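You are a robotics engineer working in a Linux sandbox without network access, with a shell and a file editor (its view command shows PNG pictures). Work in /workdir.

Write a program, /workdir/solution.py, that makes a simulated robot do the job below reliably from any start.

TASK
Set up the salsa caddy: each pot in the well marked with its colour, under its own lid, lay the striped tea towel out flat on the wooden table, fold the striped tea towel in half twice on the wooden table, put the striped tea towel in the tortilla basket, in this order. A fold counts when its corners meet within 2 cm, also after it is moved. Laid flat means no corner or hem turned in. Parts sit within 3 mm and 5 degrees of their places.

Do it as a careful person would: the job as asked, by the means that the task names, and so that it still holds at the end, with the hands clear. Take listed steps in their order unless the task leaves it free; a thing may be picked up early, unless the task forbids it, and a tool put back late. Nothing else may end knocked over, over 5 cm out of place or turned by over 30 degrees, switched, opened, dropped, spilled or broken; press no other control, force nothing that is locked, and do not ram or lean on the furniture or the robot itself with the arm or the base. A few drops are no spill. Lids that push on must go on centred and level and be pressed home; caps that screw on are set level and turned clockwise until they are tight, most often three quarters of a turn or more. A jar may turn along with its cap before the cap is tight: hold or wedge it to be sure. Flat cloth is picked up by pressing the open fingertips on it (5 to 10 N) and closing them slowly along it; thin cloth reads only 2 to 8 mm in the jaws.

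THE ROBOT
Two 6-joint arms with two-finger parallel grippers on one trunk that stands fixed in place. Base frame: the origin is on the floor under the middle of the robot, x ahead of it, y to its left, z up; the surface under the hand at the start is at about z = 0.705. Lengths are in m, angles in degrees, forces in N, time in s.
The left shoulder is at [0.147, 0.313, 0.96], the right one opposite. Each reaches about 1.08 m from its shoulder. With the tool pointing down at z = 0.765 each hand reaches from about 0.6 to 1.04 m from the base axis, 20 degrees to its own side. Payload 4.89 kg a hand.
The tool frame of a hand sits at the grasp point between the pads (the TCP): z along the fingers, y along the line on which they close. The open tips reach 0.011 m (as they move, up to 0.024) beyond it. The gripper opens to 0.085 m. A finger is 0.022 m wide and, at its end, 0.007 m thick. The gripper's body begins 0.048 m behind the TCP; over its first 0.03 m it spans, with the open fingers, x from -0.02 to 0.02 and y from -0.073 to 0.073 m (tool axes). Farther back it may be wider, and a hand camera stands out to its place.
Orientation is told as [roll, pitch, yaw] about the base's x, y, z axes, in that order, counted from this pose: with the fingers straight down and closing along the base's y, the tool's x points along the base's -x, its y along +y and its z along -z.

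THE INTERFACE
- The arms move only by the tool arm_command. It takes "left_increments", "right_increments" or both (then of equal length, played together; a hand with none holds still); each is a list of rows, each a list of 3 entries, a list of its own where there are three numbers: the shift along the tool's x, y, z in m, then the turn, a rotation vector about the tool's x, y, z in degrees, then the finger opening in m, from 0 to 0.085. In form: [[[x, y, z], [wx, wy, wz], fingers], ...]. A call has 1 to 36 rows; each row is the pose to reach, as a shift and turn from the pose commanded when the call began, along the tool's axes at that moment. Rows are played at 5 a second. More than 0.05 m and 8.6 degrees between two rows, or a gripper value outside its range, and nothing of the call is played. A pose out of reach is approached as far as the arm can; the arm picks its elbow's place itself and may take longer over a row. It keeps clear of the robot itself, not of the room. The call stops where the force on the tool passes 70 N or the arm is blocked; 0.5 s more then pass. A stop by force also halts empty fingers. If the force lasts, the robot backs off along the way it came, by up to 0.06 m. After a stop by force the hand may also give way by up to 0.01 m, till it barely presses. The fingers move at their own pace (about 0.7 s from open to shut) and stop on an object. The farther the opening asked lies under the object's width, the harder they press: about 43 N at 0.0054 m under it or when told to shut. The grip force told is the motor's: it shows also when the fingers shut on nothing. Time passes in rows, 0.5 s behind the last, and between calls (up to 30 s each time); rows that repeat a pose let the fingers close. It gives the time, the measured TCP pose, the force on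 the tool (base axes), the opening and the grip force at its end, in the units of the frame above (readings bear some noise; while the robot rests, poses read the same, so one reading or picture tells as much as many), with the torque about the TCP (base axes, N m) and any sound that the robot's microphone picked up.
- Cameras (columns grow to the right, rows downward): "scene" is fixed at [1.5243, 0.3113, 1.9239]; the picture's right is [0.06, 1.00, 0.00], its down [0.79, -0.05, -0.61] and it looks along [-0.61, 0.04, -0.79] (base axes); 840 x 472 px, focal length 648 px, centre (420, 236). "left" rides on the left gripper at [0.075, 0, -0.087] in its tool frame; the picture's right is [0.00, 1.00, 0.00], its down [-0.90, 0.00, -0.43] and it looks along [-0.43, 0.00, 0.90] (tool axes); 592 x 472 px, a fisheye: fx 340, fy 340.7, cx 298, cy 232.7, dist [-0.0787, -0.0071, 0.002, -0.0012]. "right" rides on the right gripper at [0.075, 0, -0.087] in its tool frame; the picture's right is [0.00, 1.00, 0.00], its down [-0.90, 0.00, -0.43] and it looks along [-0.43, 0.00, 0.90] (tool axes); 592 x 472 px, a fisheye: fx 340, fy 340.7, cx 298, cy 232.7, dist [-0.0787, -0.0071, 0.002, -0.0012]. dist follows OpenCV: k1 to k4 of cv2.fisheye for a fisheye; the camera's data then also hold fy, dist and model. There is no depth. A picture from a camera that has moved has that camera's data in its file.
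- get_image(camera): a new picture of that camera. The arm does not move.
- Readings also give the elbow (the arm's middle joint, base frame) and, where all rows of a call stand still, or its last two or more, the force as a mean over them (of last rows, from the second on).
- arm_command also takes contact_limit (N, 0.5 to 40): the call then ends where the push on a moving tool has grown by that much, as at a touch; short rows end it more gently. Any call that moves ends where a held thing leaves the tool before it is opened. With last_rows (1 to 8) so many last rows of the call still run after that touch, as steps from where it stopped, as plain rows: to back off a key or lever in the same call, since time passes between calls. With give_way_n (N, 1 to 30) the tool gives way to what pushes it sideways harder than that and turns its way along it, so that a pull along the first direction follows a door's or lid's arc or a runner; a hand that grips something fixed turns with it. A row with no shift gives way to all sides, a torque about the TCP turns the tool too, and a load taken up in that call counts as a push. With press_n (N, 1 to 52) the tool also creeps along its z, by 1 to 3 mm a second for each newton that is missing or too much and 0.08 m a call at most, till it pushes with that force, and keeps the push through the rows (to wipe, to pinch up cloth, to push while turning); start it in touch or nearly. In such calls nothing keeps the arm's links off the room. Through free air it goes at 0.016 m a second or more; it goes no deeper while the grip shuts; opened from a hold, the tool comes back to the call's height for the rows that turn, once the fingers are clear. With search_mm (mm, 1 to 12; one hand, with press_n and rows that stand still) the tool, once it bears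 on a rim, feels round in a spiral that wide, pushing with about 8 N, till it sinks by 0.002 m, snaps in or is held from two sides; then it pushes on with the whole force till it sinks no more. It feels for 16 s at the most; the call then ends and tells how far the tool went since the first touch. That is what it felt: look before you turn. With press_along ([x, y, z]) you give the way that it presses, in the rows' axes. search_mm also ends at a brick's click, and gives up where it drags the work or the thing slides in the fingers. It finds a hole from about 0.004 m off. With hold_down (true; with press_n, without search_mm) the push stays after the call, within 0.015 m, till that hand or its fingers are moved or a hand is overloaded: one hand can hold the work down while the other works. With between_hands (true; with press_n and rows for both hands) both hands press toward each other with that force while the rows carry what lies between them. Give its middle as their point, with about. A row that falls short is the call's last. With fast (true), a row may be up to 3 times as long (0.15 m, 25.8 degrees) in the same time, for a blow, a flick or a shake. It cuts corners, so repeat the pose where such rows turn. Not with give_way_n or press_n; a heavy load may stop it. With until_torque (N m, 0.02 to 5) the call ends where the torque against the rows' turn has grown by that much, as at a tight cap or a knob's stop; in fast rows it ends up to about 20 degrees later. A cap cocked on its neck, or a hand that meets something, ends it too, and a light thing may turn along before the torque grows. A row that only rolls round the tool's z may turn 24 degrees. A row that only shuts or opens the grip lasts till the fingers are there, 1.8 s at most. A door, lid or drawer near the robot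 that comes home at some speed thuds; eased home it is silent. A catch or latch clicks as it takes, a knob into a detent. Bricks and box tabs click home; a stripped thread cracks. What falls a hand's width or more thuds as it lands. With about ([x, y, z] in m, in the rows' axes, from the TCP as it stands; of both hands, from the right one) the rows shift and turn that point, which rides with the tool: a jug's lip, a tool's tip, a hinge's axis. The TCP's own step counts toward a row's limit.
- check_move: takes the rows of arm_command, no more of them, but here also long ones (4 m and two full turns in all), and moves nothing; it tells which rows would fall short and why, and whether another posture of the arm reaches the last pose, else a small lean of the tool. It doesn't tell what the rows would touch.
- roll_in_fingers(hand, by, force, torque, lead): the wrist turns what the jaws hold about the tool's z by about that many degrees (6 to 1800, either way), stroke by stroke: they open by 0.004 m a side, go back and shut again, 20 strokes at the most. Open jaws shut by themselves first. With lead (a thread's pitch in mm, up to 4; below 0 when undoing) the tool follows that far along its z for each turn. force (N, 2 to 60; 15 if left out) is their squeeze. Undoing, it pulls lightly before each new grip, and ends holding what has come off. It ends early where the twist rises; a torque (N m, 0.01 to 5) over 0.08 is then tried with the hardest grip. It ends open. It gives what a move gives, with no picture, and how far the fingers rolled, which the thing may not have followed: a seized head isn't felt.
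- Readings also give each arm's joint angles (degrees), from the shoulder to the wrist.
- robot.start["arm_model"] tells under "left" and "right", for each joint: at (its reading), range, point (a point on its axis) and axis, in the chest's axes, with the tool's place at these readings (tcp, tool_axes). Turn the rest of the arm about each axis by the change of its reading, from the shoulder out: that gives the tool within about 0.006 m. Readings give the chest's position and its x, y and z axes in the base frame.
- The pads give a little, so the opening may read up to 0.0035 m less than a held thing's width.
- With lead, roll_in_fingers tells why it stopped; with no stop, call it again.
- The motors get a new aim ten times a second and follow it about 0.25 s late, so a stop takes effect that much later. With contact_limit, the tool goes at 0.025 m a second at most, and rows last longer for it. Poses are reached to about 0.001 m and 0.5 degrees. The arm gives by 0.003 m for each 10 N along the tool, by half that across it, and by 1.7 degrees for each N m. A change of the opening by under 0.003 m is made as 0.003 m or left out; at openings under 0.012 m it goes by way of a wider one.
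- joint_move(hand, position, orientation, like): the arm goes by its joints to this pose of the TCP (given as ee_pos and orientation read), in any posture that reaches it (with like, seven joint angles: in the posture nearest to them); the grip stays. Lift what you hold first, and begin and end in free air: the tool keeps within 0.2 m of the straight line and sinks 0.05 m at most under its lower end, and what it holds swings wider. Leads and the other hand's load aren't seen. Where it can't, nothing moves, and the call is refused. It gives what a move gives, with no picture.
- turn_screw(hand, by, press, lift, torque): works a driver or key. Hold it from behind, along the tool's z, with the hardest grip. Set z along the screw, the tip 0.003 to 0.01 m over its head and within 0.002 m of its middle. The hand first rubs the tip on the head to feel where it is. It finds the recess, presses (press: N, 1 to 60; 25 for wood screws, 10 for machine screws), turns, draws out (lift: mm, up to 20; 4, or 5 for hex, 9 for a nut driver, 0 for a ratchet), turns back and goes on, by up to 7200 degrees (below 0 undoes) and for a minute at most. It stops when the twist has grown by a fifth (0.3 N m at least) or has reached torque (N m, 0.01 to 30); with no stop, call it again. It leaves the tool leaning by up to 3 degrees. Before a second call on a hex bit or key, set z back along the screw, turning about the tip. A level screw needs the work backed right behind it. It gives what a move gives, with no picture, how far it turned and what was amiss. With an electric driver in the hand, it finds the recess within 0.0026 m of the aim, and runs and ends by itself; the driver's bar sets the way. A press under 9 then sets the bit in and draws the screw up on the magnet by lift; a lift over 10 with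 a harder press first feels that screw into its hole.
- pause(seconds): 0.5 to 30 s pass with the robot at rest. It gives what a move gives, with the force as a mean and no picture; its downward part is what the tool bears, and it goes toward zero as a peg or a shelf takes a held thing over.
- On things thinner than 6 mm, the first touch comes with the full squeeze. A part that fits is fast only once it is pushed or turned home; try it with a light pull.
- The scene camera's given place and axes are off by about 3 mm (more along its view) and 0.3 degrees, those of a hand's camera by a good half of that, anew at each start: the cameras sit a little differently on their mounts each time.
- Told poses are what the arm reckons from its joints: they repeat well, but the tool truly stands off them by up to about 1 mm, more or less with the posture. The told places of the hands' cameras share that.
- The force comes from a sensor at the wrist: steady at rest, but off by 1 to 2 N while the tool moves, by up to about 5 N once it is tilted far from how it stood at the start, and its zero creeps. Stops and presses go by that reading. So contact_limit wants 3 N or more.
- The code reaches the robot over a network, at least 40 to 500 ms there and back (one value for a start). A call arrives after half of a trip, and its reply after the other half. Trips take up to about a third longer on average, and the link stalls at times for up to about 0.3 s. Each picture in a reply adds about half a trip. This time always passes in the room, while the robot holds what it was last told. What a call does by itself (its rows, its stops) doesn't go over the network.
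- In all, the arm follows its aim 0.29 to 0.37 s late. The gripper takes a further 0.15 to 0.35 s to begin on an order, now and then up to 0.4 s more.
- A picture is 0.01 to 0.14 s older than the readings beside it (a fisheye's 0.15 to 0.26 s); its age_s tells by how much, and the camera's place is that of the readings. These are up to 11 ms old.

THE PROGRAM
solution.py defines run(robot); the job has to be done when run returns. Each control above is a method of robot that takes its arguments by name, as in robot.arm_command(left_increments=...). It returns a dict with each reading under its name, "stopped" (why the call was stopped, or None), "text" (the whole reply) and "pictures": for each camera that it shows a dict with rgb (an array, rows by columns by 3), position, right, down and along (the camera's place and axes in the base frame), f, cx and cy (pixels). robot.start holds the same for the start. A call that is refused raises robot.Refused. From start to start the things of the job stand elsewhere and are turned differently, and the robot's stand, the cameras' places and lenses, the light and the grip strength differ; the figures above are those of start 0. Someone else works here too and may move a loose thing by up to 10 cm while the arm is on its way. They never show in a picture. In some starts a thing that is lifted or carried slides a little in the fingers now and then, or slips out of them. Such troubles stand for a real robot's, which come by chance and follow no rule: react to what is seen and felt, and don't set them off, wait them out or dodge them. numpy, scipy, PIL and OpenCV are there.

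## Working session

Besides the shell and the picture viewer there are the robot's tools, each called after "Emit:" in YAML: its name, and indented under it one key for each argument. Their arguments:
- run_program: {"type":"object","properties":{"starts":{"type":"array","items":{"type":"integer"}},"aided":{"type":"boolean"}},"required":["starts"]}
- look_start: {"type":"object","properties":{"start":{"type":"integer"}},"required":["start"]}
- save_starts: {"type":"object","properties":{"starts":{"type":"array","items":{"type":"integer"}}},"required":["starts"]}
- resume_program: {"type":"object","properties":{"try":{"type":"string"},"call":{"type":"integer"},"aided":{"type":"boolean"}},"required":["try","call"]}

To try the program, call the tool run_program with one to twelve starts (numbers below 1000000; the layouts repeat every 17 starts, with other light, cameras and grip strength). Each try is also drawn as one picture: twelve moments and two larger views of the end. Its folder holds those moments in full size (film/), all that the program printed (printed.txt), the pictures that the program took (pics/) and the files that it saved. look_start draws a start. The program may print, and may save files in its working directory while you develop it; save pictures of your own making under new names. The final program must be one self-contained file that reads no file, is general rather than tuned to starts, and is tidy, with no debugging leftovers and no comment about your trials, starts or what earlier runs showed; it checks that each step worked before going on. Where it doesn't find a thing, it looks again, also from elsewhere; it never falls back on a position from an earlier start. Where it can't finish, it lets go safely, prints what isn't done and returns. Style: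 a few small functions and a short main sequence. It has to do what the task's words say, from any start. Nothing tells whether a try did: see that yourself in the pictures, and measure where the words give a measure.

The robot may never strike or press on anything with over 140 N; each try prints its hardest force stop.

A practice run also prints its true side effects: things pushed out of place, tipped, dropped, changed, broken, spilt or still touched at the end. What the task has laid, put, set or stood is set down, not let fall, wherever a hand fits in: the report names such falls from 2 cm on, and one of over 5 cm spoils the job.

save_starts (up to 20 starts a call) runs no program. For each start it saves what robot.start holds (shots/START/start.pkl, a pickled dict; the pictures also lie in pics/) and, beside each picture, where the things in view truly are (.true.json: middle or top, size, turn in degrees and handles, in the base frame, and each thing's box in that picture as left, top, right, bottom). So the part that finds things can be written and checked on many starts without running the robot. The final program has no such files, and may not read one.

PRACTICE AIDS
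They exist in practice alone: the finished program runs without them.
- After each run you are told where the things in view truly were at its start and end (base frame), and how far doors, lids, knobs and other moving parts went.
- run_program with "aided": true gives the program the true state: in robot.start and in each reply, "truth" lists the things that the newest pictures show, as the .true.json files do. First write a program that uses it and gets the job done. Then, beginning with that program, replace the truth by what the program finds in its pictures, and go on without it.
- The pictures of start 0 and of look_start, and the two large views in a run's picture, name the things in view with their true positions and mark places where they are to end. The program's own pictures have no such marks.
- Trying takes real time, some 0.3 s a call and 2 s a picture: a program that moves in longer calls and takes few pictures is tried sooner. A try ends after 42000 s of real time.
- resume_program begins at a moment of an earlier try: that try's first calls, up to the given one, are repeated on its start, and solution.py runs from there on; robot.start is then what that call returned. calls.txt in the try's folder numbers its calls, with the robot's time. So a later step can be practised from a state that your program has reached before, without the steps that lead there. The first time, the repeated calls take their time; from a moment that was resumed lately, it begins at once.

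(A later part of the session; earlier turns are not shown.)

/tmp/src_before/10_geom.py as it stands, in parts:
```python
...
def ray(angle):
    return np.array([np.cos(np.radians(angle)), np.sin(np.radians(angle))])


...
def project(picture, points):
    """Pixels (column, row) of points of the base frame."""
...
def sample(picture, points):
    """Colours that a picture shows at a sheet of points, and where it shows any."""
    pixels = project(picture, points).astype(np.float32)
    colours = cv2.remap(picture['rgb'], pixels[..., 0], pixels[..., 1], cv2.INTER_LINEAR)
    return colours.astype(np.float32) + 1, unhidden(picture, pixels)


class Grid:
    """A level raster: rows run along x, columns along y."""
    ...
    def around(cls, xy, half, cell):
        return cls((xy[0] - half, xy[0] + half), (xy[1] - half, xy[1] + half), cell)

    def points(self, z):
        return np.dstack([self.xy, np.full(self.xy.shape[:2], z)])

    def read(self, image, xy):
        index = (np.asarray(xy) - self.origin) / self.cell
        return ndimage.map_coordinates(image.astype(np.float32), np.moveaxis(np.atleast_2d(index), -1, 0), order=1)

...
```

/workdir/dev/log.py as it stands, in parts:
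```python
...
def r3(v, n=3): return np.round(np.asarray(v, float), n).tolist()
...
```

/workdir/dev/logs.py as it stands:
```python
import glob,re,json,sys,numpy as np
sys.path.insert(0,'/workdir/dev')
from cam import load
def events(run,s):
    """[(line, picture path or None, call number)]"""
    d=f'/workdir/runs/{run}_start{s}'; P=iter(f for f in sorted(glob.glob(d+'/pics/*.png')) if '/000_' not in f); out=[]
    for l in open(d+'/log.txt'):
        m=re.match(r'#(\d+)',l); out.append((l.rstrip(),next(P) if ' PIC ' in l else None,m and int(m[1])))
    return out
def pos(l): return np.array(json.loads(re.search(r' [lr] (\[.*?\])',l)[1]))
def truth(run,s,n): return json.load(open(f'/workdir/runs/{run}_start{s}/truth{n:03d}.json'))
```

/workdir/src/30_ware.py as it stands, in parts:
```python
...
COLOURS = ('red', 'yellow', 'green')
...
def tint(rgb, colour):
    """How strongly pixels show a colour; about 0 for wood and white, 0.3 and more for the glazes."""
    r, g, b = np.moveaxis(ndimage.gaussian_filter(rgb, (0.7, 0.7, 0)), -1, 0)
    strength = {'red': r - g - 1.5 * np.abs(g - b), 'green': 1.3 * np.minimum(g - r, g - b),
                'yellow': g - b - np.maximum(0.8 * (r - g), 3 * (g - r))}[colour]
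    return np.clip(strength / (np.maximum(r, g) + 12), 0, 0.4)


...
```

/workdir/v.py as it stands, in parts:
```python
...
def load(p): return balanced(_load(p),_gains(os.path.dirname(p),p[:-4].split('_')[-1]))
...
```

Emit:
run_program:
  starts: [150,151,152,153,154,155,156,157,158,159,160,161]
  aided: true

```text
start 150: the program ran to its end; ended at 219 s after 108 calls; force stops 0; side effects: none; picture: runs/096_start150/film.png
truly, at the start (base frame, m): salsa pot middle [0.785, 0.63, 0.738], turned -90.0 degrees; salsa lid middle [0.689, 0.544, 0.728], turned -90.0 degrees; salsa pot middle [0.764, 0.553, 0.738], turned 26.0 degrees; salsa lid middle [0.718, 0.761, 0.726], turned -48.0 degrees; salsa pot middle [0.803, 0.765, 0.735], turned -173.0 degrees; salsa lid middle [0.689, 0.63, 0.728], turned -90.0 degrees; striped tea towel middle [0.624, 0.237, 0.73], its own corners [[0.64, 0.226, 0.706], [0.582, 0.36, 0.706], [0.641, 0.321, 0.706], [0.636, 0.078, 0.706]], 22% lying open; wooden table top [0.786, -0.036, 0.705], turned 0.0 degrees; tortilla basket top [0.924, 0.313, 0.709], turned -102.0 degrees; teal gym shorts middle [0.57, -0.183, 0.74], its own corners (two of the hem, then the upper outer ends) [[0.619, -0.194, 0.706], [0.614, -0.077, 0.706], [0.503, -0.064, 0.71], [0.48, -0.212, 0.707]], the middle of its top edge [0.549, -0.106, 0.706], 18% lying open; coffee mill crank middle [0.79, -0.237, 0.903], turned to 0.0 degrees (shut 0.0, open 360.0); coffee mill middle [0.79, -0.17, 0.788], turned -90.0 degrees; coffee mill drawer middle [0.768, -0.17, 0.737], slid to 0.0 (shut 0.0, open 0.075); salsa caddy middle [0.567, 0.62, 0.717], turned -90.0 degrees
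truly, at the end (base frame, m): salsa pot middle [0.575, 0.69, 0.741], turned 0.0 degrees; salsa lid middle [0.575, 0.69, 0.773], turned 0.0 degrees; salsa pot middle [0.575, 0.621, 0.741], turned 71.0 degrees; salsa lid middle [0.575, 0.621, 0.773], turned 39.0 degrees; salsa pot middle [0.575, 0.551, 0.741], turned 42.0 degrees; salsa lid middle [0.575, 0.551, 0.773], turned 0.0 degrees; striped tea towel middle [0.624, 0.237, 0.73], its own corners [[0.64, 0.226, 0.706], [0.582, 0.36, 0.706], [0.641, 0.321, 0.706], [0.636, 0.078, 0.706]], 22% lying open; wooden table top [0.786, -0.036, 0.705], turned 0.0 degrees; tortilla basket top [0.924, 0.313, 0.709], turned -102.0 degrees; salsa pot board middle [0.737, 0.63, 0.709], turned -90.0 degrees; salsa caddy middle [0.567, 0.62, 0.717], turned -90.0 degrees; teal gym shorts middle [0.57, -0.183, 0.74], its own corners (two of the hem, then the upper outer ends) [[0.619, -0.194, 0.706], [0.614, -0.077, 0.706], [0.503, -0.064, 0.71], [0.48, -0.212, 0.707]], the middle of its top edge [0.549, -0.106, 0.706], 18% lying open; coffee mill crank middle [0.79, -0.237, 0.903], turned to 0.0 degrees (shut 0.0, open 360.0)
truly, parts that move: coffee mill crank turns from 0 (shut) to 360 (open) degrees: 0 at the start, 0 to 0 on the way, 0 at the end; coffee mill drawer slides from 0 (shut) to 75 (open) mm: 0 at the start, 0 to 0 on the way, 0 at the end
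pot toppled []
DONE 108

start 151: the program ran to its end; ended at 321 s after 161 calls; force stops 0; side effects: none; picture: runs/096_start151/film.png
truly, at the start (base frame, m): salsa pot middle [0.775, 0.627, 0.738], turned -92.0 degrees; salsa lid middle [0.676, 0.545, 0.728], turned -92.0 degrees; salsa pot middle [0.769, 0.525, 0.738], turned 1.0 degrees; salsa lid middle [0.665, 0.745, 0.728], turned -157.0 degrees; salsa pot middle [0.799, 0.768, 0.734], turned -102.0 degrees; salsa lid middle [0.706, 0.624, 0.728], turned -178.0 degrees; striped tea towel middle [0.653, 0.241, 0.73], its own corners [[0.636, 0.21, 0.706], [0.612, 0.354, 0.706], [0.7, 0.315, 0.706], [0.67, 0.085, 0.706]], 21% lying open; wooden table top [0.786, -0.036, 0.705], turned 0.0 degrees; tortilla basket top [0.89, 0.309, 0.709], turned -78.0 degrees; salsa caddy middle [0.567, 0.62, 0.717], turned -90.0 degrees; teal gym shorts middle [0.57, -0.183, 0.74], its own corners (two of the hem, then the upper outer ends) [[0.619, -0.194, 0.706], [0.614, -0.077, 0.706], [0.503, -0.064, 0.71], [0.48, -0.212, 0.707]], the middle of its top edge [0.549, -0.106, 0.706], 18% lying open; coffee mill crank middle [0.79, -0.237, 0.903], turned to 0.0 degrees (shut 0.0, open 360.0); salsa pot board middle [0.727, 0.629, 0.709], turned -92.0 degrees; coffee mill middle [0.79, -0.17, 0.788], turned -90.0 degrees; coffee mill drawer middle [0.768, -0.17, 0.737], slid to 0.0 (shut 0.0, open 0.075); coffee pad middle [0.9, -0.075, 0.723], turned 0.0 degrees
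truly, at the end (base frame, m): salsa pot middle [0.575, 0.691, 0.741], turned -3.0 degrees; salsa lid middle [0.575, 0.691, 0.773], turned -152.0 degrees; salsa pot middle [0.575, 0.62, 0.741], turned -59.0 degrees; salsa lid middle [0.575, 0.62, 0.773], turned -68.0 degrees; salsa pot middle [0.574, 0.55, 0.741], turned -12.0 degrees; salsa lid middle [0.574, 0.55, 0.773], turned -32.0 degrees; striped tea towel middle [0.653, 0.241, 0.73], its own corners [[0.636, 0.21, 0.706], [0.612, 0.354, 0.706], [0.7, 0.315, 0.706], [0.67, 0.085, 0.706]], 21% lying open; wooden table top [0.786, -0.036, 0.705], turned 0.0 degrees; tortilla basket top [0.89, 0.309, 0.709], turned -78.0 degrees; salsa pot board middle [0.727, 0.629, 0.709], turned -92.0 degrees; salsa caddy middle [0.567, 0.62, 0.717], turned -90.0 degrees; teal gym shorts middle [0.57, -0.183, 0.74], its own corners (two of the hem, then the upper outer ends) [[0.619, -0.194, 0.706], [0.614, -0.077, 0.706], [0.503, -0.064, 0.71], [0.48, -0.212, 0.707]], the middle of its top edge [0.549, -0.106, 0.706], 18% lying open; coffee mill crank middle [0.79, -0.237, 0.903], turned to 0.0 degrees (shut 0.0, open 360.0)
truly, parts that move: coffee mill crank turns from 0 (shut) to 360 (open) degrees: 0 at the start, 0 to 0 on the way, 0 at the end; coffee mill drawer slides from 0 (shut) to 75 (open) mm: 0 at the start, 0 to 0 on the way, 0 at the end
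lid toppled [('l', [0.723, 0.799, 0.719], 138)]
#100 stood lid 112 -9 []
DONE 161

start 152: the program ran to its end; ended at 256 s after 151 calls; force stops 0; side effects: none; picture: runs/096_start152/film.png
truly, at the start (base frame, m): salsa pot middle [0.737, 0.487, 0.738], turned -91.0 degrees; salsa lid middle [0.64, 0.403, 0.728], turned -91.0 degrees; salsa pot middle [0.743, 0.392, 0.738], turned -41.0 degrees; salsa lid middle [0.642, 0.575, 0.728], turned -91.0 degrees; salsa pot middle [0.752, 0.628, 0.734], turned -118.0 degrees; salsa lid middle [0.641, 0.489, 0.728], turned -91.0 degrees; striped tea towel middle [0.587, 0.211, 0.731], its own corners [[0.574, 0.172, 0.706], [0.567, 0.314, 0.706], [0.615, 0.276, 0.706], [0.62, 0.043, 0.706]], 21% lying open; wooden table top [0.736, -0.136, 0.705], turned 0.0 degrees; tortilla basket top [0.872, 0.19, 0.709], turned -90.0 degrees; salsa caddy middle [0.517, 0.52, 0.717], turned -90.0 degrees; coffee mill crank middle [0.74, -0.337, 0.903], turned to 0.0 degrees (shut 0.0, open 360.0); coffee mill middle [0.74, -0.27, 0.788], turned -90.0 degrees; coffee mill drawer middle [0.718, -0.27, 0.737], slid to 0.0 (shut 0.0, open 0.075); teal gym shorts middle [0.52, -0.283, 0.74], its own corners (two of the hem, then the upper outer ends) [[0.569, -0.294, 0.706], [0.564, -0.177, 0.706], [0.453, -0.164, 0.71], [0.43, -0.312, 0.707]], the middle of its top edge [0.499, -0.206, 0.706], 18% lying open; coffee pad middle [0.85, -0.175, 0.723], turned 0.0 degrees; coffee pad middle [0.85, -0.175, 0.711], turned 0.0 degrees
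truly, at the end (base frame, m): salsa pot middle [0.522, 0.588, 0.741], turned -4.0 degrees; salsa lid middle [0.522, 0.589, 0.773], turned -6.0 degrees; salsa pot middle [0.523, 0.517, 0.741], turned -150.0 degrees; salsa lid middle [0.523, 0.518, 0.773], turned -1.0 degrees; salsa pot middle [0.523, 0.448, 0.741], turned -28.0 degrees; salsa lid middle [0.523, 0.448, 0.773], turned -1.0 degrees; striped tea towel middle [0.587, 0.211, 0.731], its own corners [[0.574, 0.172, 0.706], [0.567, 0.314, 0.706], [0.615, 0.276, 0.706], [0.62, 0.043, 0.706]], 21% lying open; wooden table top [0.736, -0.136, 0.705], turned 0.0 degrees; tortilla basket top [0.872, 0.19, 0.709], turned -90.0 degrees; salsa caddy middle [0.515, 0.518, 0.717], turned -90.0 degrees; salsa pot board middle [0.689, 0.488, 0.709], turned -91.0 degrees; coffee mill crank middle [0.74, -0.337, 0.903], turned to 0.0 degrees (shut 0.0, open 360.0); teal gym shorts middle [0.52, -0.283, 0.74], its own corners (two of the hem, then the upper outer ends) [[0.569, -0.294, 0.706], [0.564, -0.177, 0.706], [0.453, -0.164, 0.71], [0.43, -0.312, 0.707]], the middle of its top edge [0.499, -0.206, 0.706], 18% lying open
truly, parts that move: coffee mill crank turns from 0 (shut) to 360 (open) degrees: 0 at the start, 0 to 0 on the way, 0 at the end; coffee mill drawer slides from 0 (shut) to 75 (open) mm: 0 at the start, 0 to 0 on the way, 0 at the end
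pot toppled []
DONE 151

start 153: the program ran to its end; ended at 254 s after 145 calls; force stops 0; side effects: none; picture: runs/096_start153/film.png
truly, at the start (base frame, m): salsa pot middle [0.709, 0.655, 0.738], turned 2.0 degrees; salsa lid middle [0.626, 0.592, 0.728], turned -94.0 degrees; salsa pot middle [0.727, 0.568, 0.738], turned 96.0 degrees; salsa lid middle [0.638, 0.796, 0.728], turned -56.0 degrees; salsa pot middle [0.729, 0.808, 0.735], turned -21.0 degrees; salsa lid middle [0.632, 0.678, 0.728], turned -94.0 degrees; striped tea towel middle [0.561, 0.314, 0.73], its own corners [[0.536, 0.28, 0.706], [0.52, 0.426, 0.706], [0.589, 0.386, 0.706], [0.626, 0.153, 0.706]], 23% lying open; wooden table top [0.736, 0.014, 0.705], turned 0.0 degrees; tortilla basket top [0.87, 0.339, 0.709], turned -99.0 degrees; teal gym shorts middle [0.52, -0.133, 0.74], its own corners (two of the hem, then the upper outer ends) [[0.569, -0.144, 0.706], [0.564, -0.027, 0.706], [0.453, -0.014, 0.71], [0.43, -0.162, 0.707]], the middle of its top edge [0.499, -0.056, 0.706], 18% lying open; coffee mill crank middle [0.74, -0.187, 0.903], turned to 0.0 degrees (shut 0.0, open 360.0); coffee mill drawer middle [0.718, -0.12, 0.737], slid to 0.0 (shut 0.0, open 0.075); coffee mill middle [0.74, -0.12, 0.788], turned -90.0 degrees; salsa caddy middle [0.517, 0.67, 0.717], turned -90.0 degrees
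truly, at the end (base frame, m): salsa pot middle [0.527, 0.739, 0.741], turned 92.0 degrees; salsa lid middle [0.527, 0.739, 0.773], turned -4.0 degrees; salsa pot middle [0.527, 0.668, 0.741], turned -55.0 degrees; salsa lid middle [0.528, 0.669, 0.773], turned 97.0 degrees; salsa pot middle [0.526, 0.599, 0.741], turned 69.0 degrees; salsa lid middle [0.526, 0.599, 0.773], turned -5.0 degrees; striped tea towel middle [0.561, 0.314, 0.73], its own corners [[0.536, 0.28, 0.706], [0.52, 0.426, 0.706], [0.589, 0.386, 0.706], [0.626, 0.153, 0.706]], 23% lying open; wooden table top [0.736, 0.014, 0.705], turned 0.0 degrees; tortilla basket top [0.87, 0.339, 0.709], turned -99.0 degrees; salsa pot board middle [0.68, 0.675, 0.709], turned -94.0 degrees; salsa caddy middle [0.519, 0.669, 0.717], turned -90.0 degrees; coffee mill crank middle [0.74, -0.187, 0.903], turned to 0.0 degrees (shut 0.0, open 360.0); teal gym shorts middle [0.52, -0.133, 0.74], its own corners (two of the hem, then the upper outer ends) [[0.569, -0.144, 0.706], [0.564, -0.027, 0.706], [0.453, -0.014, 0.71], [0.43, -0.162, 0.707]], the middle of its top edge [0.499, -0.056, 0.706], 18% lying open; mug middle [0.694, -0.281, 0.751], turned 150.0 degrees
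truly, parts that move: coffee mill crank turns from 0 (shut) to 360 (open) degrees: 0 at the start, 0 to 0 on the way, 0 at the end; coffee mill drawer slides from 0 (shut) to 75 (open) mm: 0 at the start, 0 to 0 on the way, 0 at the end
lid toppled []
DONE 145

start 154: the program ran to its end; ended at 211 s after 122 calls; force stops 0; side effects: none; picture: runs/096_start154/film.png
truly, at the start (base frame, m): salsa pot middle [0.835, 0.53, 0.738], turned -90.0 degrees; salsa lid middle [0.746, 0.4, 0.727], turned 36.0 degrees; salsa pot middle [0.835, 0.444, 0.738], turned -90.0 degrees; salsa lid middle [0.752, 0.609, 0.728], turned -80.0 degrees; salsa pot middle [0.835, 0.616, 0.738], turned -90.0 degrees; salsa lid middle [0.739, 0.53, 0.728], turned -90.0 degrees; striped tea towel middle [0.657, 0.198, 0.732], its own corners [[0.635, 0.168, 0.706], [0.633, 0.309, 0.706], [0.696, 0.272, 0.726], [0.679, 0.057, 0.706]], 18% lying open; wooden table top [0.836, -0.136, 0.705], turned 0.0 degrees; tortilla basket top [0.961, 0.187, 0.709], turned -96.0 degrees; salsa caddy middle [0.617, 0.52, 0.717], turned -90.0 degrees; salsa pot board middle [0.787, 0.53, 0.709], turned -90.0 degrees; teal gym shorts middle [0.62, -0.283, 0.74], its own corners (two of the hem, then the upper outer ends) [[0.669, -0.294, 0.706], [0.664, -0.177, 0.706], [0.553, -0.164, 0.71], [0.53, -0.312, 0.707]], the middle of its top edge [0.599, -0.206, 0.706], 18% lying open; coffee mill crank middle [0.84, -0.337, 0.903], turned to 0.0 degrees (shut 0.0, open 360.0); coffee mill drawer middle [0.818, -0.27, 0.737], slid to 0.0 (shut 0.0, open 0.075); coffee mill middle [0.84, -0.27, 0.788], turned -90.0 degrees
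truly, at the end (base frame, m): salsa pot middle [0.625, 0.59, 0.741], turned 117.0 degrees; salsa lid middle [0.626, 0.59, 0.773], turned 125.0 degrees; salsa pot middle [0.625, 0.521, 0.741], turned 0.0 degrees; salsa lid middle [0.625, 0.521, 0.773], turned 10.0 degrees; salsa pot middle [0.625, 0.45, 0.741], turned 0.0 degrees; salsa lid middle [0.625, 0.451, 0.773], turned 0.0 degrees; striped tea towel middle [0.657, 0.198, 0.732], its own corners [[0.635, 0.168, 0.706], [0.633, 0.309, 0.706], [0.696, 0.272, 0.726], [0.679, 0.057, 0.706]], 18% lying open; wooden table top [0.836, -0.136, 0.705], turned 0.0 degrees; tortilla basket top [0.961, 0.187, 0.709], turned -96.0 degrees; salsa pot board middle [0.787, 0.53, 0.709], turned -90.0 degrees; salsa caddy middle [0.617, 0.52, 0.717], turned -90.0 degrees; teal gym shorts middle [0.62, -0.283, 0.74], its own corners (two of the hem, then the upper outer ends) [[0.669, -0.294, 0.706], [0.664, -0.177, 0.706], [0.553, -0.164, 0.71], [0.53, -0.312, 0.707]], the middle of its top edge [0.599, -0.206, 0.706], 18% lying open; coffee mill crank middle [0.84, -0.337, 0.903], turned to 0.0 degrees (shut 0.0, open 360.0)
truly, parts that move: coffee mill crank turns from 0 (shut) to 360 (open) degrees: 0 at the start, 0 to 0 on the way, 0 at the end; coffee mill drawer slides from 0 (shut) to 75 (open) mm: 0 at the start, 0 to 0 on the way, 0 at the end
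pot toppled []
DONE 122

start 155: the program ran to its end; ended at 210 s after 110 calls; force stops 0; side effects: none; picture: runs/096_start155/film.png
truly, at the start (base frame, m): salsa pot middle [0.735, 0.63, 0.738], turned -90.0 degrees; salsa lid middle [0.639, 0.544, 0.728], turned -90.0 degrees; salsa pot middle [0.716, 0.495, 0.735], turned -168.0 degrees; salsa lid middle [0.637, 0.769, 0.725], turned -113.0 degrees; salsa pot middle [0.755, 0.721, 0.738], turned -54.0 degrees; salsa lid middle [0.624, 0.647, 0.728], turned -161.0 degrees; striped tea towel middle [0.65, 0.265, 0.735], its own corners [[0.64, 0.231, 0.706], [0.638, 0.375, 0.711], [0.686, 0.345, 0.716], [0.655, 0.111, 0.706]], 19% lying open; wooden table top [0.736, -0.036, 0.705], turned 0.0 degrees; tortilla basket top [0.828, 0.291, 0.709], turned -85.0 degrees; salsa caddy middle [0.517, 0.62, 0.717], turned -90.0 degrees; teal gym shorts middle [0.52, -0.183, 0.74], its own corners (two of the hem, then the upper outer ends) [[0.569, -0.194, 0.706], [0.564, -0.077, 0.706], [0.453, -0.064, 0.71], [0.43, -0.212, 0.707]], the middle of its top edge [0.499, -0.106, 0.706], 18% lying open; coffee mill crank middle [0.74, -0.237, 0.903], turned to 0.0 degrees (shut 0.0, open 360.0); salsa pot board middle [0.687, 0.63, 0.709], turned -90.0 degrees; coffee mill middle [0.74, -0.17, 0.788], turned -90.0 degrees; coffee mill drawer middle [0.718, -0.17, 0.737], slid to 0.0 (shut 0.0, open 0.075); coffee pad middle [0.85, -0.075, 0.723], turned 0.0 degrees
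truly, at the end (base frame, m): salsa pot middle [0.526, 0.69, 0.741], turned 0.0 degrees; salsa lid middle [0.526, 0.691, 0.773], turned -97.0 degrees; salsa pot middle [0.526, 0.62, 0.741], turned -78.0 degrees; salsa lid middle [0.526, 0.621, 0.773], turned -23.0 degrees; salsa pot middle [0.525, 0.549, 0.741], turned -78.0 degrees; salsa lid middle [0.526, 0.55, 0.773], turned -72.0 degrees; striped tea towel middle [0.65, 0.265, 0.735], its own corners [[0.64, 0.231, 0.706], [0.638, 0.375, 0.711], [0.686, 0.345, 0.716], [0.655, 0.111, 0.706]], 19% lying open; wooden table top [0.736, -0.036, 0.705], turned 0.0 degrees; tortilla basket top [0.828, 0.291, 0.709], turned -85.0 degrees; salsa caddy middle [0.517, 0.62, 0.717], turned -90.0 degrees; salsa pot board middle [0.687, 0.63, 0.709], turned -90.0 degrees; coffee mill crank middle [0.74, -0.237, 0.903], turned to 0.0 degrees (shut 0.0, open 360.0); teal gym shorts middle [0.52, -0.183, 0.74], its own corners (two of the hem, then the upper outer ends) [[0.569, -0.194, 0.706], [0.564, -0.077, 0.706], [0.453, -0.064, 0.71], [0.43, -0.212, 0.707]], the middle of its top edge [0.499, -0.106, 0.706], 18% lying open; mug middle [0.694, -0.331, 0.751], turned 150.0 degrees
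truly, parts that move: coffee mill crank turns from 0 (shut) to 360 (open) degrees: 0 at the start, 0 to 0 on the way, 0 at the end; coffee mill drawer slides from 0 (shut) to 75 (open) mm: 0 at the start, 0 to 0 on the way, 0 at the end
lid toppled []
DONE 110

start 156: the program ran to its end; ended at 249 s after 129 calls; force stops 0; side effects: none; picture: runs/096_start156/film.png
truly, at the start (base frame, m): salsa pot middle [0.844, 0.578, 0.738], turned -93.0 degrees; salsa lid middle [0.744, 0.497, 0.728], turned -93.0 degrees; salsa pot middle [0.824, 0.488, 0.738], turned 5.0 degrees; salsa lid middle [0.769, 0.674, 0.728], turned -80.0 degrees; salsa pot middle [0.849, 0.664, 0.738], turned -93.0 degrees; salsa lid middle [0.729, 0.573, 0.728], turned 91.0 degrees; striped tea towel middle [0.715, 0.18, 0.733], its own corners [[0.696, 0.145, 0.706], [0.665, 0.281, 0.706], [0.729, 0.262, 0.711], [0.722, 0.032, 0.706]], 22% lying open; wooden table top [0.836, -0.087, 0.705], turned 0.0 degrees; tortilla basket top [0.944, 0.252, 0.709], turned -80.0 degrees; salsa caddy middle [0.617, 0.57, 0.717], turned -90.0 degrees; teal gym shorts middle [0.62, -0.233, 0.74], its own corners (two of the hem, then the upper outer ends) [[0.669, -0.244, 0.706], [0.664, -0.127, 0.706], [0.553, -0.114, 0.71], [0.53, -0.262, 0.707]], the middle of its top edge [0.599, -0.156, 0.706], 18% lying open; coffee mill crank middle [0.84, -0.287, 0.903], turned to 0.0 degrees (shut 0.0, open 360.0); coffee mill drawer middle [0.818, -0.22, 0.737], slid to 0.0 (shut 0.0, open 0.075); coffee mill middle [0.84, -0.22, 0.788], turned -90.0 degrees
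truly, at the end (base frame, m): salsa pot middle [0.625, 0.64, 0.741], turned -3.0 degrees; salsa lid middle [0.626, 0.641, 0.773], turned -3.0 degrees; salsa pot middle [0.625, 0.57, 0.741], turned -25.0 degrees; salsa lid middle [0.625, 0.57, 0.773], turned 11.0 degrees; salsa pot middle [0.626, 0.5, 0.741], turned 167.0 degrees; salsa lid middle [0.625, 0.501, 0.773], turned -180.0 degrees; striped tea towel middle [0.715, 0.18, 0.733], its own corners [[0.696, 0.145, 0.706], [0.665, 0.281, 0.706], [0.729, 0.262, 0.711], [0.722, 0.032, 0.706]], 22% lying open; wooden table top [0.836, -0.087, 0.705], turned 0.0 degrees; tortilla basket top [0.944, 0.252, 0.709], turned -80.0 degrees; salsa pot board middle [0.797, 0.581, 0.709], turned -93.0 degrees; salsa caddy middle [0.617, 0.57, 0.717], turned -90.0 degrees; teal gym shorts middle [0.62, -0.233, 0.74], its own corners (two of the hem, then the upper outer ends) [[0.669, -0.244, 0.706], [0.664, -0.127, 0.706], [0.553, -0.114, 0.71], [0.53, -0.262, 0.707]], the middle of its top edge [0.599, -0.156, 0.706], 18% lying open; coffee mill crank middle [0.84, -0.287, 0.903], turned to 0.0 degrees (shut 0.0, open 360.0)
truly, parts that move: coffee mill crank turns from 0 (shut) to 360 (open) degrees: 0 at the start, 0 to 0 on the way, 0 at the end; coffee mill drawer slides from 0 (shut) to 75 (open) mm: 0 at the start, 0 to 0 on the way, 0 at the end
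pot toppled []
DONE 129

start 157: the program ran to its end; ended at 357 s after 154 calls; force stops 0; side effects: none; picture: runs/096_start157/film.png
truly, at the start (base frame, m): salsa pot middle [0.785, 0.58, 0.738], turned -90.0 degrees; salsa lid middle [0.689, 0.494, 0.728], turned -90.0 degrees; salsa pot middle [0.785, 0.494, 0.738], turned -90.0 degrees; salsa lid middle [0.661, 0.715, 0.725], turned 174.0 degrees; salsa pot middle [0.788, 0.656, 0.738], turned -117.0 degrees; salsa lid middle [0.689, 0.58, 0.728], turned -90.0 degrees; striped tea towel middle [0.706, 0.189, 0.733], its own corners [[0.687, 0.161, 0.706], [0.684, 0.311, 0.706], [0.757, 0.246, 0.725], [0.712, 0.014, 0.706]], 20% lying open; wooden table top [0.786, -0.087, 0.705], turned 0.0 degrees; tortilla basket top [0.892, 0.253, 0.709], turned -99.0 degrees; teal gym shorts middle [0.57, -0.233, 0.74], its own corners (two of the hem, then the upper outer ends) [[0.619, -0.244, 0.706], [0.614, -0.127, 0.706], [0.503, -0.114, 0.71], [0.48, -0.262, 0.707]], the middle of its top edge [0.549, -0.156, 0.706], 18% lying open; coffee mill crank middle [0.79, -0.287, 0.903], turned to 0.0 degrees (shut 0.0, open 360.0); salsa caddy middle [0.567, 0.57, 0.717], turned -90.0 degrees; coffee mill drawer middle [0.768, -0.22, 0.737], slid to 0.0 (shut 0.0, open 0.075); coffee mill middle [0.79, -0.22, 0.788], turned -90.0 degrees
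truly, at the end (base frame, m): salsa pot middle [0.575, 0.64, 0.741], turned 0.0 degrees; salsa lid middle [0.575, 0.64, 0.773], turned 0.0 degrees; salsa pot middle [0.575, 0.571, 0.741], turned -135.0 degrees; salsa lid middle [0.575, 0.572, 0.773], turned -97.0 degrees; salsa pot middle [0.574, 0.501, 0.741], turned -147.0 degrees; salsa lid middle [0.574, 0.501, 0.773], turned -154.0 degrees; striped tea towel middle [0.706, 0.189, 0.733], its own corners [[0.687, 0.161, 0.706], [0.684, 0.311, 0.706], [0.757, 0.246, 0.725], [0.712, 0.014, 0.706]], 20% lying open; wooden table top [0.786, -0.087, 0.705], turned 0.0 degrees; tortilla basket top [0.892, 0.253, 0.709], turned -99.0 degrees; salsa pot board middle [0.737, 0.58, 0.709], turned -90.0 degrees; salsa caddy middle [0.567, 0.57, 0.717], turned -90.0 degrees; teal gym shorts middle [0.57, -0.233, 0.74], its own corners (two of the hem, then the upper outer ends) [[0.619, -0.244, 0.706], [0.614, -0.127, 0.706], [0.503, -0.114, 0.71], [0.48, -0.262, 0.707]], the middle of its top edge [0.549, -0.156, 0.706], 18% lying open; coffee mill crank middle [0.79, -0.287, 0.903], turned to 0.0 degrees (shut 0.0, open 360.0)
truly, parts that move: coffee mill crank turns from 0 (shut) to 360 (open) degrees: 0 at the start, 0 to 0 on the way, 0 at the end; coffee mill drawer slides from 0 (shut) to 75 (open) mm: 0 at the start, 0 to 0 on the way, 0 at the end
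lid toppled [('l', [0.733, 0.739, 0.719], 138)]
#93 stood lid 140 -176 []
DONE 154

start 158: the program ran to its end; ended at 218 s after 110 calls; force stops 0; side effects: none; picture: runs/096_start158/film.png
truly, at the start (base frame, m): salsa pot middle [0.668, 0.537, 0.738], turned 88.0 degrees; salsa lid middle [0.574, 0.394, 0.726], turned -50.0 degrees; salsa pot middle [0.686, 0.415, 0.738], turned -78.0 degrees; salsa lid middle [0.568, 0.658, 0.726], turned 167.0 degrees; salsa pot middle [0.668, 0.665, 0.736], turned 127.0 degrees; salsa lid middle [0.57, 0.539, 0.728], turned -133.0 degrees; striped tea towel middle [0.519, 0.18, 0.73], its own corners [[0.504, 0.141, 0.706], [0.494, 0.3, 0.706], [0.535, 0.242, 0.706], [0.531, 0.019, 0.706]], 22% lying open; wooden table top [0.686, -0.136, 0.705], turned 0.0 degrees; tortilla basket top [0.79, 0.19, 0.709], turned -87.0 degrees; salsa caddy middle [0.467, 0.52, 0.717], turned -90.0 degrees; salsa pot board middle [0.635, 0.531, 0.709], turned -87.0 degrees; coffee mill crank middle [0.69, -0.337, 0.903], turned to 0.0 degrees (shut 0.0, open 360.0); coffee mill middle [0.69, -0.27, 0.788], turned -90.0 degrees; teal gym shorts middle [0.47, -0.283, 0.74], its own corners (two of the hem, then the upper outer ends) [[0.519, -0.294, 0.706], [0.514, -0.177, 0.706], [0.403, -0.164, 0.71], [0.38, -0.312, 0.707]], the middle of its top edge [0.449, -0.206, 0.706], 18% lying open; coffee mill drawer middle [0.668, -0.27, 0.737], slid to 0.0 (shut 0.0, open 0.075); coffee pad middle [0.8, -0.175, 0.723], turned 0.0 degrees
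truly, at the end (base frame, m): salsa pot middle [0.476, 0.59, 0.741], turned 178.0 degrees; salsa lid middle [0.476, 0.59, 0.773], turned 38.0 degrees; salsa pot middle [0.475, 0.521, 0.741], turned 149.0 degrees; salsa lid middle [0.476, 0.52, 0.773], turned -104.0 degrees; salsa pot middle [0.475, 0.45, 0.741], turned -145.0 degrees; salsa lid middle [0.476, 0.45, 0.773], turned -44.0 degrees; striped tea towel middle [0.519, 0.18, 0.73], its own corners [[0.504, 0.141, 0.706], [0.494, 0.3, 0.706], [0.535, 0.242, 0.706], [0.531, 0.019, 0.706]], 22% lying open; wooden table top [0.686, -0.136, 0.705], turned 0.0 degrees; tortilla basket top [0.79, 0.19, 0.709], turned -87.0 degrees; coffee mill crank middle [0.69, -0.337, 0.903], turned to 0.0 degrees (shut 0.0, open 360.0); salsa pot board middle [0.635, 0.531, 0.709], turned -87.0 degrees; salsa caddy middle [0.467, 0.52, 0.717], turned -90.0 degrees; teal gym shorts middle [0.47, -0.283, 0.74], its own corners (two of the hem, then the upper outer ends) [[0.519, -0.294, 0.706], [0.514, -0.177, 0.706], [0.403, -0.164, 0.71], [0.38, -0.312, 0.707]], the middle of its top edge [0.449, -0.206, 0.706], 18% lying open; coffee mill middle [0.69, -0.27, 0.788], turned -90.0 degrees; coffee mill drawer middle [0.668, -0.27, 0.737], slid to 0.0 (shut 0.0, open 0.075)
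truly, parts that move: coffee mill crank turns from 0 (shut) to 360 (open) degrees: 0 at the start, 0 to 0 on the way, 0 at the end; coffee mill drawer slides from 0 (shut) to 75 (open) mm: 0 at the start, 0 to 0 on the way, 0 at the end
pot toppled []
DONE 110

start 159: the program ran to its end; ended at 325 s after 158 calls; force stops 0; side effects: none; picture: runs/096_start159/film.png
truly, at the start (base frame, m): salsa pot middle [0.737, 0.612, 0.738], turned -93.0 degrees; salsa lid middle [0.643, 0.516, 0.728], turned -67.0 degrees; salsa pot middle [0.748, 0.507, 0.738], turned 168.0 degrees; salsa lid middle [0.652, 0.727, 0.728], turned -26.0 degrees; salsa pot middle [0.752, 0.727, 0.738], turned 32.0 degrees; salsa lid middle [0.658, 0.635, 0.728], turned -1.0 degrees; striped tea towel middle [0.627, 0.284, 0.729], its own corners [[0.61, 0.241, 0.706], [0.643, 0.396, 0.712], [0.658, 0.333, 0.706], [0.609, 0.143, 0.706]], 20% lying open; wooden table top [0.736, -0.036, 0.705], turned 0.0 degrees; tortilla basket top [0.842, 0.288, 0.709], turned -78.0 degrees; salsa caddy middle [0.517, 0.62, 0.717], turned -90.0 degrees; teal gym shorts middle [0.52, -0.183, 0.74], its own corners (two of the hem, then the upper outer ends) [[0.569, -0.194, 0.706], [0.564, -0.077, 0.706], [0.453, -0.064, 0.71], [0.43, -0.212, 0.707]], the middle of its top edge [0.499, -0.106, 0.706], 18% lying open; coffee mill crank middle [0.74, -0.237, 0.903], turned to 0.0 degrees (shut 0.0, open 360.0); coffee mill middle [0.74, -0.17, 0.788], turned -90.0 degrees; coffee mill drawer middle [0.718, -0.17, 0.737], slid to 0.0 (shut 0.0, open 0.075); salsa pot board middle [0.689, 0.615, 0.709], turned -93.0 degrees; coffee pad middle [0.85, -0.075, 0.723], turned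 0.0 degrees
truly, at the end (base frame, m): salsa pot middle [0.525, 0.689, 0.741], turned -3.0 degrees; salsa lid middle [0.526, 0.69, 0.773], turned 23.0 degrees; salsa pot middle [0.525, 0.619, 0.741], turned 108.0 degrees; salsa lid middle [0.525, 0.62, 0.773], turned -119.0 degrees; salsa pot middle [0.525, 0.55, 0.741], turned 2.0 degrees; salsa lid middle [0.525, 0.55, 0.773], turned 89.0 degrees; striped tea towel middle [0.627, 0.284, 0.729], its own corners [[0.61, 0.241, 0.706], [0.643, 0.396, 0.712], [0.658, 0.333, 0.706], [0.609, 0.143, 0.706]], 20% lying open; wooden table top [0.736, -0.036, 0.705], turned 0.0 degrees; tortilla basket top [0.842, 0.288, 0.709], turned -78.0 degrees; salsa pot board middle [0.688, 0.614, 0.709], turned -93.0 degrees; salsa caddy middle [0.517, 0.62, 0.717], turned -90.0 degrees; coffee mill crank middle [0.74, -0.237, 0.903], turned to 0.0 degrees (shut 0.0, open 360.0); teal gym shorts middle [0.52, -0.183, 0.74], its own corners (two of the hem, then the upper outer ends) [[0.569, -0.194, 0.706], [0.564, -0.077, 0.706], [0.453, -0.064, 0.71], [0.43, -0.212, 0.707]], the middle of its top edge [0.499, -0.106, 0.706], 18% lying open; mug middle [0.694, -0.331, 0.751], turned 150.0 degrees
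truly, parts that move: coffee mill crank turns from 0 (shut) to 360 (open) degrees: 0 at the start, 0 to 0 on the way, 0 at the end; coffee mill drawer slides from 0 (shut) to 75 (open) mm: 0 at the start, 0 to 0 on the way, 0 at the end
lid toppled [('l', [0.694, 0.767, 0.719], 138)]
shuffled -20 [('l', [0.655, 0.73, 0.728], 137)]
#120 stood lid 139 158 []
DONE 158

start 160: the program ran to its end; ended at 330 s after 164 calls; force stops 0; side effects: none; picture: runs/096_start160/film.png
truly, at the start (base frame, m): salsa pot middle [0.735, 0.63, 0.738], turned -90.0 degrees; salsa lid middle [0.677, 0.514, 0.728], turned 101.0 degrees; salsa pot middle [0.757, 0.524, 0.738], turned -99.0 degrees; salsa lid middle [0.65, 0.721, 0.728], turned -100.0 degrees; salsa pot middle [0.734, 0.727, 0.738], turned 57.0 degrees; salsa lid middle [0.619, 0.637, 0.728], turned -12.0 degrees; striped tea towel middle [0.596, 0.256, 0.73], its own corners [[0.599, 0.232, 0.706], [0.556, 0.372, 0.706], [0.637, 0.335, 0.706], [0.606, 0.098, 0.706]], 21% lying open; wooden table top [0.736, -0.036, 0.705], turned 0.0 degrees; tortilla basket top [0.828, 0.291, 0.709], turned -82.0 degrees; salsa caddy middle [0.517, 0.62, 0.717], turned -90.0 degrees; teal gym shorts middle [0.52, -0.183, 0.74], its own corners (two of the hem, then the upper outer ends) [[0.569, -0.194, 0.706], [0.564, -0.077, 0.706], [0.453, -0.064, 0.71], [0.43, -0.212, 0.707]], the middle of its top edge [0.499, -0.106, 0.706], 18% lying open; coffee mill crank middle [0.74, -0.237, 0.903], turned to 0.0 degrees (shut 0.0, open 360.0); coffee mill middle [0.74, -0.17, 0.788], turned -90.0 degrees; coffee mill drawer middle [0.718, -0.17, 0.737], slid to 0.0 (shut 0.0, open 0.075); salsa pot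 board middle [0.687, 0.63, 0.709], turned -90.0 degrees; coffee pad middle [0.85, -0.075, 0.723], turned 0.0 degrees
truly, at the end (base frame, m): salsa pot middle [0.526, 0.691, 0.741], turned 172.0 degrees; salsa lid middle [0.526, 0.691, 0.773], turned -169.0 degrees; salsa pot middle [0.525, 0.621, 0.741], turned -9.0 degrees; salsa lid middle [0.526, 0.621, 0.773], turned -10.0 degrees; salsa pot middle [0.526, 0.55, 0.741], turned 148.0 degrees; salsa lid middle [0.527, 0.551, 0.773], turned 78.0 degrees; striped tea towel middle [0.596, 0.256, 0.73], its own corners [[0.599, 0.232, 0.706], [0.556, 0.372, 0.706], [0.637, 0.335, 0.706], [0.606, 0.098, 0.706]], 21% lying open; wooden table top [0.736, -0.036, 0.705], turned 0.0 degrees; tortilla basket top [0.828, 0.291, 0.709], turned -82.0 degrees; salsa caddy middle [0.517, 0.62, 0.717], turned -90.0 degrees; salsa pot board middle [0.687, 0.63, 0.709], turned -90.0 degrees; coffee mill crank middle [0.74, -0.237, 0.903], turned to 0.0 degrees (shut 0.0, open 360.0); teal gym shorts middle [0.52, -0.183, 0.74], its own corners (two of the hem, then the upper outer ends) [[0.569, -0.194, 0.706], [0.564, -0.077, 0.706], [0.453, -0.064, 0.71], [0.43, -0.212, 0.707]], the middle of its top edge [0.499, -0.106, 0.706], 18% lying open; mug middle [0.694, -0.331, 0.751], turned 150.0 degrees
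truly, parts that move: coffee mill crank turns from 0 (shut) to 360 (open) degrees: 0 at the start, 0 to 0 on the way, 0 at the end; coffee mill drawer slides from 0 (shut) to 75 (open) mm: 0 at the start, 0 to 0 on the way, 0 at the end
pot toppled []
STOP  164

start 161: the program ran to its end; ended at 353 s after 151 calls; force stops 0; side effects: none; picture: runs/096_start161/film.png
truly, at the start (base frame, m): salsa pot middle [0.685, 0.623, 0.738], turned 18.0 degrees; salsa lid middle [0.602, 0.464, 0.728], turned 112.0 degrees; salsa pot middle [0.713, 0.458, 0.738], turned -118.0 degrees; salsa lid middle [0.589, 0.666, 0.728], turned -90.0 degrees; salsa pot middle [0.696, 0.7, 0.738], turned 4.0 degrees; salsa lid middle [0.589, 0.58, 0.728], turned -90.0 degrees; striped tea towel middle [0.604, 0.187, 0.729], its own corners [[0.586, 0.158, 0.706], [0.581, 0.313, 0.706], [0.641, 0.274, 0.706], [0.611, 0.032, 0.706]], 20% lying open; wooden table top [0.686, -0.087, 0.705], turned 0.0 degrees; tortilla basket top [0.802, 0.242, 0.709], turned -81.0 degrees; coffee mill crank middle [0.69, -0.287, 0.903], turned to 0.0 degrees (shut 0.0, open 360.0); salsa caddy middle [0.467, 0.57, 0.717], turned -90.0 degrees; coffee mill middle [0.69, -0.22, 0.788], turned -90.0 degrees; coffee mill drawer middle [0.668, -0.22, 0.737], slid to 0.0 (shut 0.0, open 0.075); teal gym shorts middle [0.47, -0.233, 0.74], its own corners (two of the hem, then the upper outer ends) [[0.519, -0.244, 0.706], [0.514, -0.127, 0.706], [0.403, -0.114, 0.71], [0.38, -0.262, 0.707]], the middle of its top edge [0.449, -0.156, 0.706], 18% lying open; coffee pad middle [0.8, -0.125, 0.723], turned 0.0 degrees; coffee pad middle [0.8, -0.125, 0.711], turned 0.0 degrees
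truly, at the end (base frame, m): salsa pot middle [0.475, 0.641, 0.741], turned 108.0 degrees; salsa lid middle [0.523, 0.863, 0.72], turned 102.0 degrees; salsa pot middle [0.475, 0.571, 0.741], turned -29.0 degrees; salsa lid middle [0.475, 0.572, 0.773], turned 0.0 degrees; salsa pot middle [0.475, 0.501, 0.741], turned 49.0 degrees; salsa lid middle [0.475, 0.502, 0.773], turned 0.0 degrees; striped tea towel middle [0.604, 0.187, 0.729], its own corners [[0.586, 0.158, 0.706], [0.581, 0.313, 0.706], [0.641, 0.274, 0.706], [0.611, 0.032, 0.706]], 20% lying open; wooden table top [0.686, -0.087, 0.705], turned 0.0 degrees; tortilla basket top [0.802, 0.242, 0.709], turned -81.0 degrees; coffee mill crank middle [0.69, -0.287, 0.903], turned to 0.0 degrees (shut 0.0, open 360.0); salsa pot board middle [0.639, 0.576, 0.709], turned -89.0 degrees; teal gym shorts middle [0.47, -0.233, 0.74], its own corners (two of the hem, then the upper outer ends) [[0.519, -0.244, 0.706], [0.514, -0.127, 0.706], [0.403, -0.114, 0.71], [0.38, -0.262, 0.707]], the middle of its top edge [0.449, -0.156, 0.706], 18% lying open; salsa caddy middle [0.467, 0.571, 0.717], turned -90.0 degrees; coffee mill middle [0.69, -0.22, 0.788], turned -90.0 degrees; coffee mill drawer middle [0.668, -0.22, 0.737], slid to 0.0 (shut 0.0, open 0.075); mug middle [0.644, -0.381, 0.751], turned 150.0 degrees
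truly, parts that move: coffee mill crank turns from 0 (shut) to 360 (open) degrees: 0 at the start, 0 to 0 on the way, 0 at the end; coffee mill drawer slides from 0 (shut) to 75 (open) mm: 0 at the start, 0 to 0 on the way, 0 at the end
lid toppled [('l', [0.648, 0.74, 0.719], 138)]
shuffled -57 [('l', [0.597, 0.466, 0.726], 118)]
#142 stood lid 118 90 []
STOP  151
```

```bash
cd /workdir; for s in 150 151 152 153 154 155 156 157 158 159 160 161; do echo "== $s $(grep -c PIC runs/096_start$s/log.txt) pics, $(grep -o '^#[0-9]* t=[0-9]*/[0-9]*' runs/096_start$s/log.txt | tail -1)"; grep -E 'FITS|FALLEN|left the tool|REFUSED' runs/096_start$s/log.txt | cut -c1-150 | sed 's/ o=.*stopped/ stopped/'; grep MISSING runs/096_start$s/log.txt | awk '{n=gsub(/\(/,"("); printf "%d",n} END{print ""}'; done
```

```text
== 150 23 pics, #107 t=219/1013
6543210
== 151 41 pics, #160 t=320/1384
   FITS [(('l', 112, -9), 0.47), (None, 0.45), (('l', 115, -12), 0.42), (('l', 114, 179), 0.38), (('l', 115, 178), 0.37), (('p', 102, 44), 0.29), (('p
   FALLEN lid [0.733, 0.778, 0.723] [0.91, -0.15, -0.38]
   FITS [(None, 0.7), (('l', 127, 13), 0.48), (None, 0.45), (('l', 116, 22), 0.41), (('l', 150, 52), 0.41), (None, 0.21), (('p', 76, 160), 0.21), (('p
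   FITS [(None, 0.54), (None, 0.45), (('l', 136, 63), 0.42), (('l', 133, 4), 0.41), (('l', 119, 120), 0.32), (('p', 173, 143), 0.29), (('p', 100, -7),
654333210
== 152 29 pics, #150 t=256/1170
   FITS [(None, 0.84), (None, 0.45), (('p', 173, 5), 0.36), (None, 0.24), (('p', 99, 2), 0.2), (('p', 106, -103), 0.19), (('p', 88, 80), 0.19), (('p',
65543210
== 153 26 pics, #144 t=254/1249
6543210
== 154 25 pics, #121 t=211/972
6543210
== 155 23 pics, #109 t=210/954
6543210
== 156 31 pics, #128 t=248/1106
   FITS [(None, 0.97), (None, 0.45), (('p', 179, -100), 0.42), (None, 0.26), (('p', 79, 47), 0.22), (('p', 93, -94), 0.19), (('p', 117, 127), 0.17), (
   FITS [(None, 0.94), (('p', 180, 81), 0.93), (None, 0.48), (('p', 93, 52), 0.47), (None, 0.45), (('p', 90, -10), 0.36), (('p', 91, 66), 0.36), (('p'
65543210
== 157 38 pics, #153 t=356/1457
   FITS [(('l', 140, -176), 0.67), (('l', 140, -177), 0.67), (('l', 140, -177), 0.64), (None, 0.45), (('l', 129, -54), 0.39), (('l', 136, -53), 0.38),
   FALLEN lid [0.736, 0.748, 0.718] [-0.64, -0.04, -0.77]
   FITS [(None, 0.76), (('l', 118, 113), 0.51), (('l', 158, 1), 0.48), (None, 0.45), (('l', 110, 75), 0.37), (('l', 145, 11), 0.27), (('l', 130, 145),
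   FITS [(None, 0.77), (('l', 149, 136), 0.54), (None, 0.45), (('l', 140, -101), 0.45), (('l', 156, 58), 0.38), (('l', 137, 93), 0.27), (('p', 74, 172
654333210
== 158 23 pics, #109 t=218/1009
6543210
== 159 37 pics, #157 t=325/1383
   FITS [(('l', 140, 116), 0.82), (('l', 140, 117), 0.81), (('l', 141, 117), 0.8), (('l', 141, 116), 0.8), (('l', 141, 117), 0.79), (('l', 141, 116), 
#101 t=199/898 l [0.6781,0.7233,0.7557] stopped in row 1 (left hand): the held thing left the tool
   FITS [(('l', 139, 158), 0.86), (('l', 139, 158), 0.85), (('l', 140, 158), 0.84), (('l', 139, 158), 0.84), (('l', 139, 158), 0.83), (('l', 109, -62)
   FALLEN lid [0.646, 0.732, 0.729] [-0.6, 0.24, -0.76]
   FITS [(None, 0.91), (('l', 124, 121), 0.53), (('l', 141, -108), 0.47), (None, 0.45), (('p', 170, 52), 0.37), (('l', 145, 99), 0.28), (('p', 100, -5
654322210
== 160 31 pics, #164 t=330/1500
#11 t=19/86 l [0.7335,0.6305,0.831] stopped in row 3 (left hand): the held thing left the tool; t
#82 t=167/759 l [0.6143,0.6365,0.8391] stopped in row 1 (left hand): the held thing left the tool; th
   FITS [(None, 0.9), (None, 0.45), (('p', 179, -17), 0.36), (('p', 77, -123), 0.28), (('p', 103, -70), 0.26), (('p', 80, -53), 0.26), (('p', 96, -164
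6543321
== 161 35 pics, #151 t=353/1501
   FITS [(('l', 138, -44), 0.88), (('l', 138, -43), 0.87), (('l', 138, -43), 0.86), (('l', 138, -44), 0.86), (None, 0.45), (('l', 133, -161), 0.43), (
   FITS [(('l', 118, 90), 0.79), (('l', 118, 91), 0.78), (('l', 118, 90), 0.77), (None, 0.45), (None, 0.36), (('l', 148, -151), 0.33), (('l', 148, -15
   FALLEN lid [0.597, 0.465, 0.725] [-0.01, 0.88, -0.47]
   FITS [(None, 1.02), (('l', 160, 0), 0.54), (('l', 123, 124), 0.52), (('l', 125, 16), 0.51), (('l', 124, 124), 0.51), (('l', 122, 14), 0.48), (None,
65432111
```

```bash
cd /workdir; cat > t65.py <<'E'
import time
exec(open('v.py').read().split('def top')[0]); r3=lambda v,n=3: np.round(np.asarray(v,float),n).tolist()
C=[]
for s in range(150,162):
    E=events('096',s)
    for i,(l,p,n) in enumerate(E):
        if 'FITS' in l:
            P=[(p,n) for _,p,n in E[:i] if p][-3:]; pics=[load(p) for p,_ in P]
            xy=np.mean([np.array(q['position'][:2])+.115*ray(y) for q,y in zip(pics,(-110,10,130))],0)
            T=min((t for _,n in P for t in truth('096',s,n) if t['name'] in('salsa pot','salsa lid')),key=lambda t:np.linalg.norm(np.array(t['centre'][:2])-xy))
            col=max(COLOURS,key=lambda c:sum(tint(sample(q,Grid.around(T['centre'],.02,.002).points(T['centre'][2]))[0],c).mean() for q in pics))
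            C.append((s,P,pics,xy,T,col))
if __name__=='__main__':
  ims=[]
  for s,P,pics,xy,T,col in C:
    print_(s,col,T['name'],T['tilt'],'guess off',r3(xy-T['centre'][:2]))
    if s in(151,157):
        for q in pics:
            u,v=project(q,T['centre']).astype(int); ims.append(cv2.resize(np.uint8(q['rgb'])[v-70:v+70,u-70:u+70,::-1],(180,180)))
  cv2.imwrite('viz/a.png',np.vstack([np.hstack(ims[i:i+6]) for i in range(0,len(ims),6)]))
E
python3 t65.py
```

```text
151 red salsa lid 90 guess off [-0.007, -0.004]
151 red salsa lid 0 guess off [-0.012, -0.017]
151 red salsa lid 0 guess off [0.001, -0.016]
152 yellow salsa lid 0 guess off [-0.006, -0.007]
156 yellow salsa lid 0 guess off [-0.002, 0.004]
156 yellow salsa pot 0 guess off [0.005, 0.0]
157 red salsa lid 138 guess off [-0.002, -0.003]
157 red salsa lid 0 guess off [-0.015, -0.023]
157 red salsa lid 0 guess off [-0.001, -0.023]
159 yellow salsa lid 138 guess off [0.0, -0.0]
159 yellow salsa lid 137 guess off [0.005, -0.001]
159 yellow salsa lid 0 guess off [-0.011, -0.017]
160 red salsa lid 0 guess off [-0.003, -0.001]
161 green salsa lid 138 guess off [-0.0, 0.001]
161 green salsa lid 117 guess off [-0.0, -0.0]
161 green salsa lid 0 guess off [-0.007, -0.013]
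```

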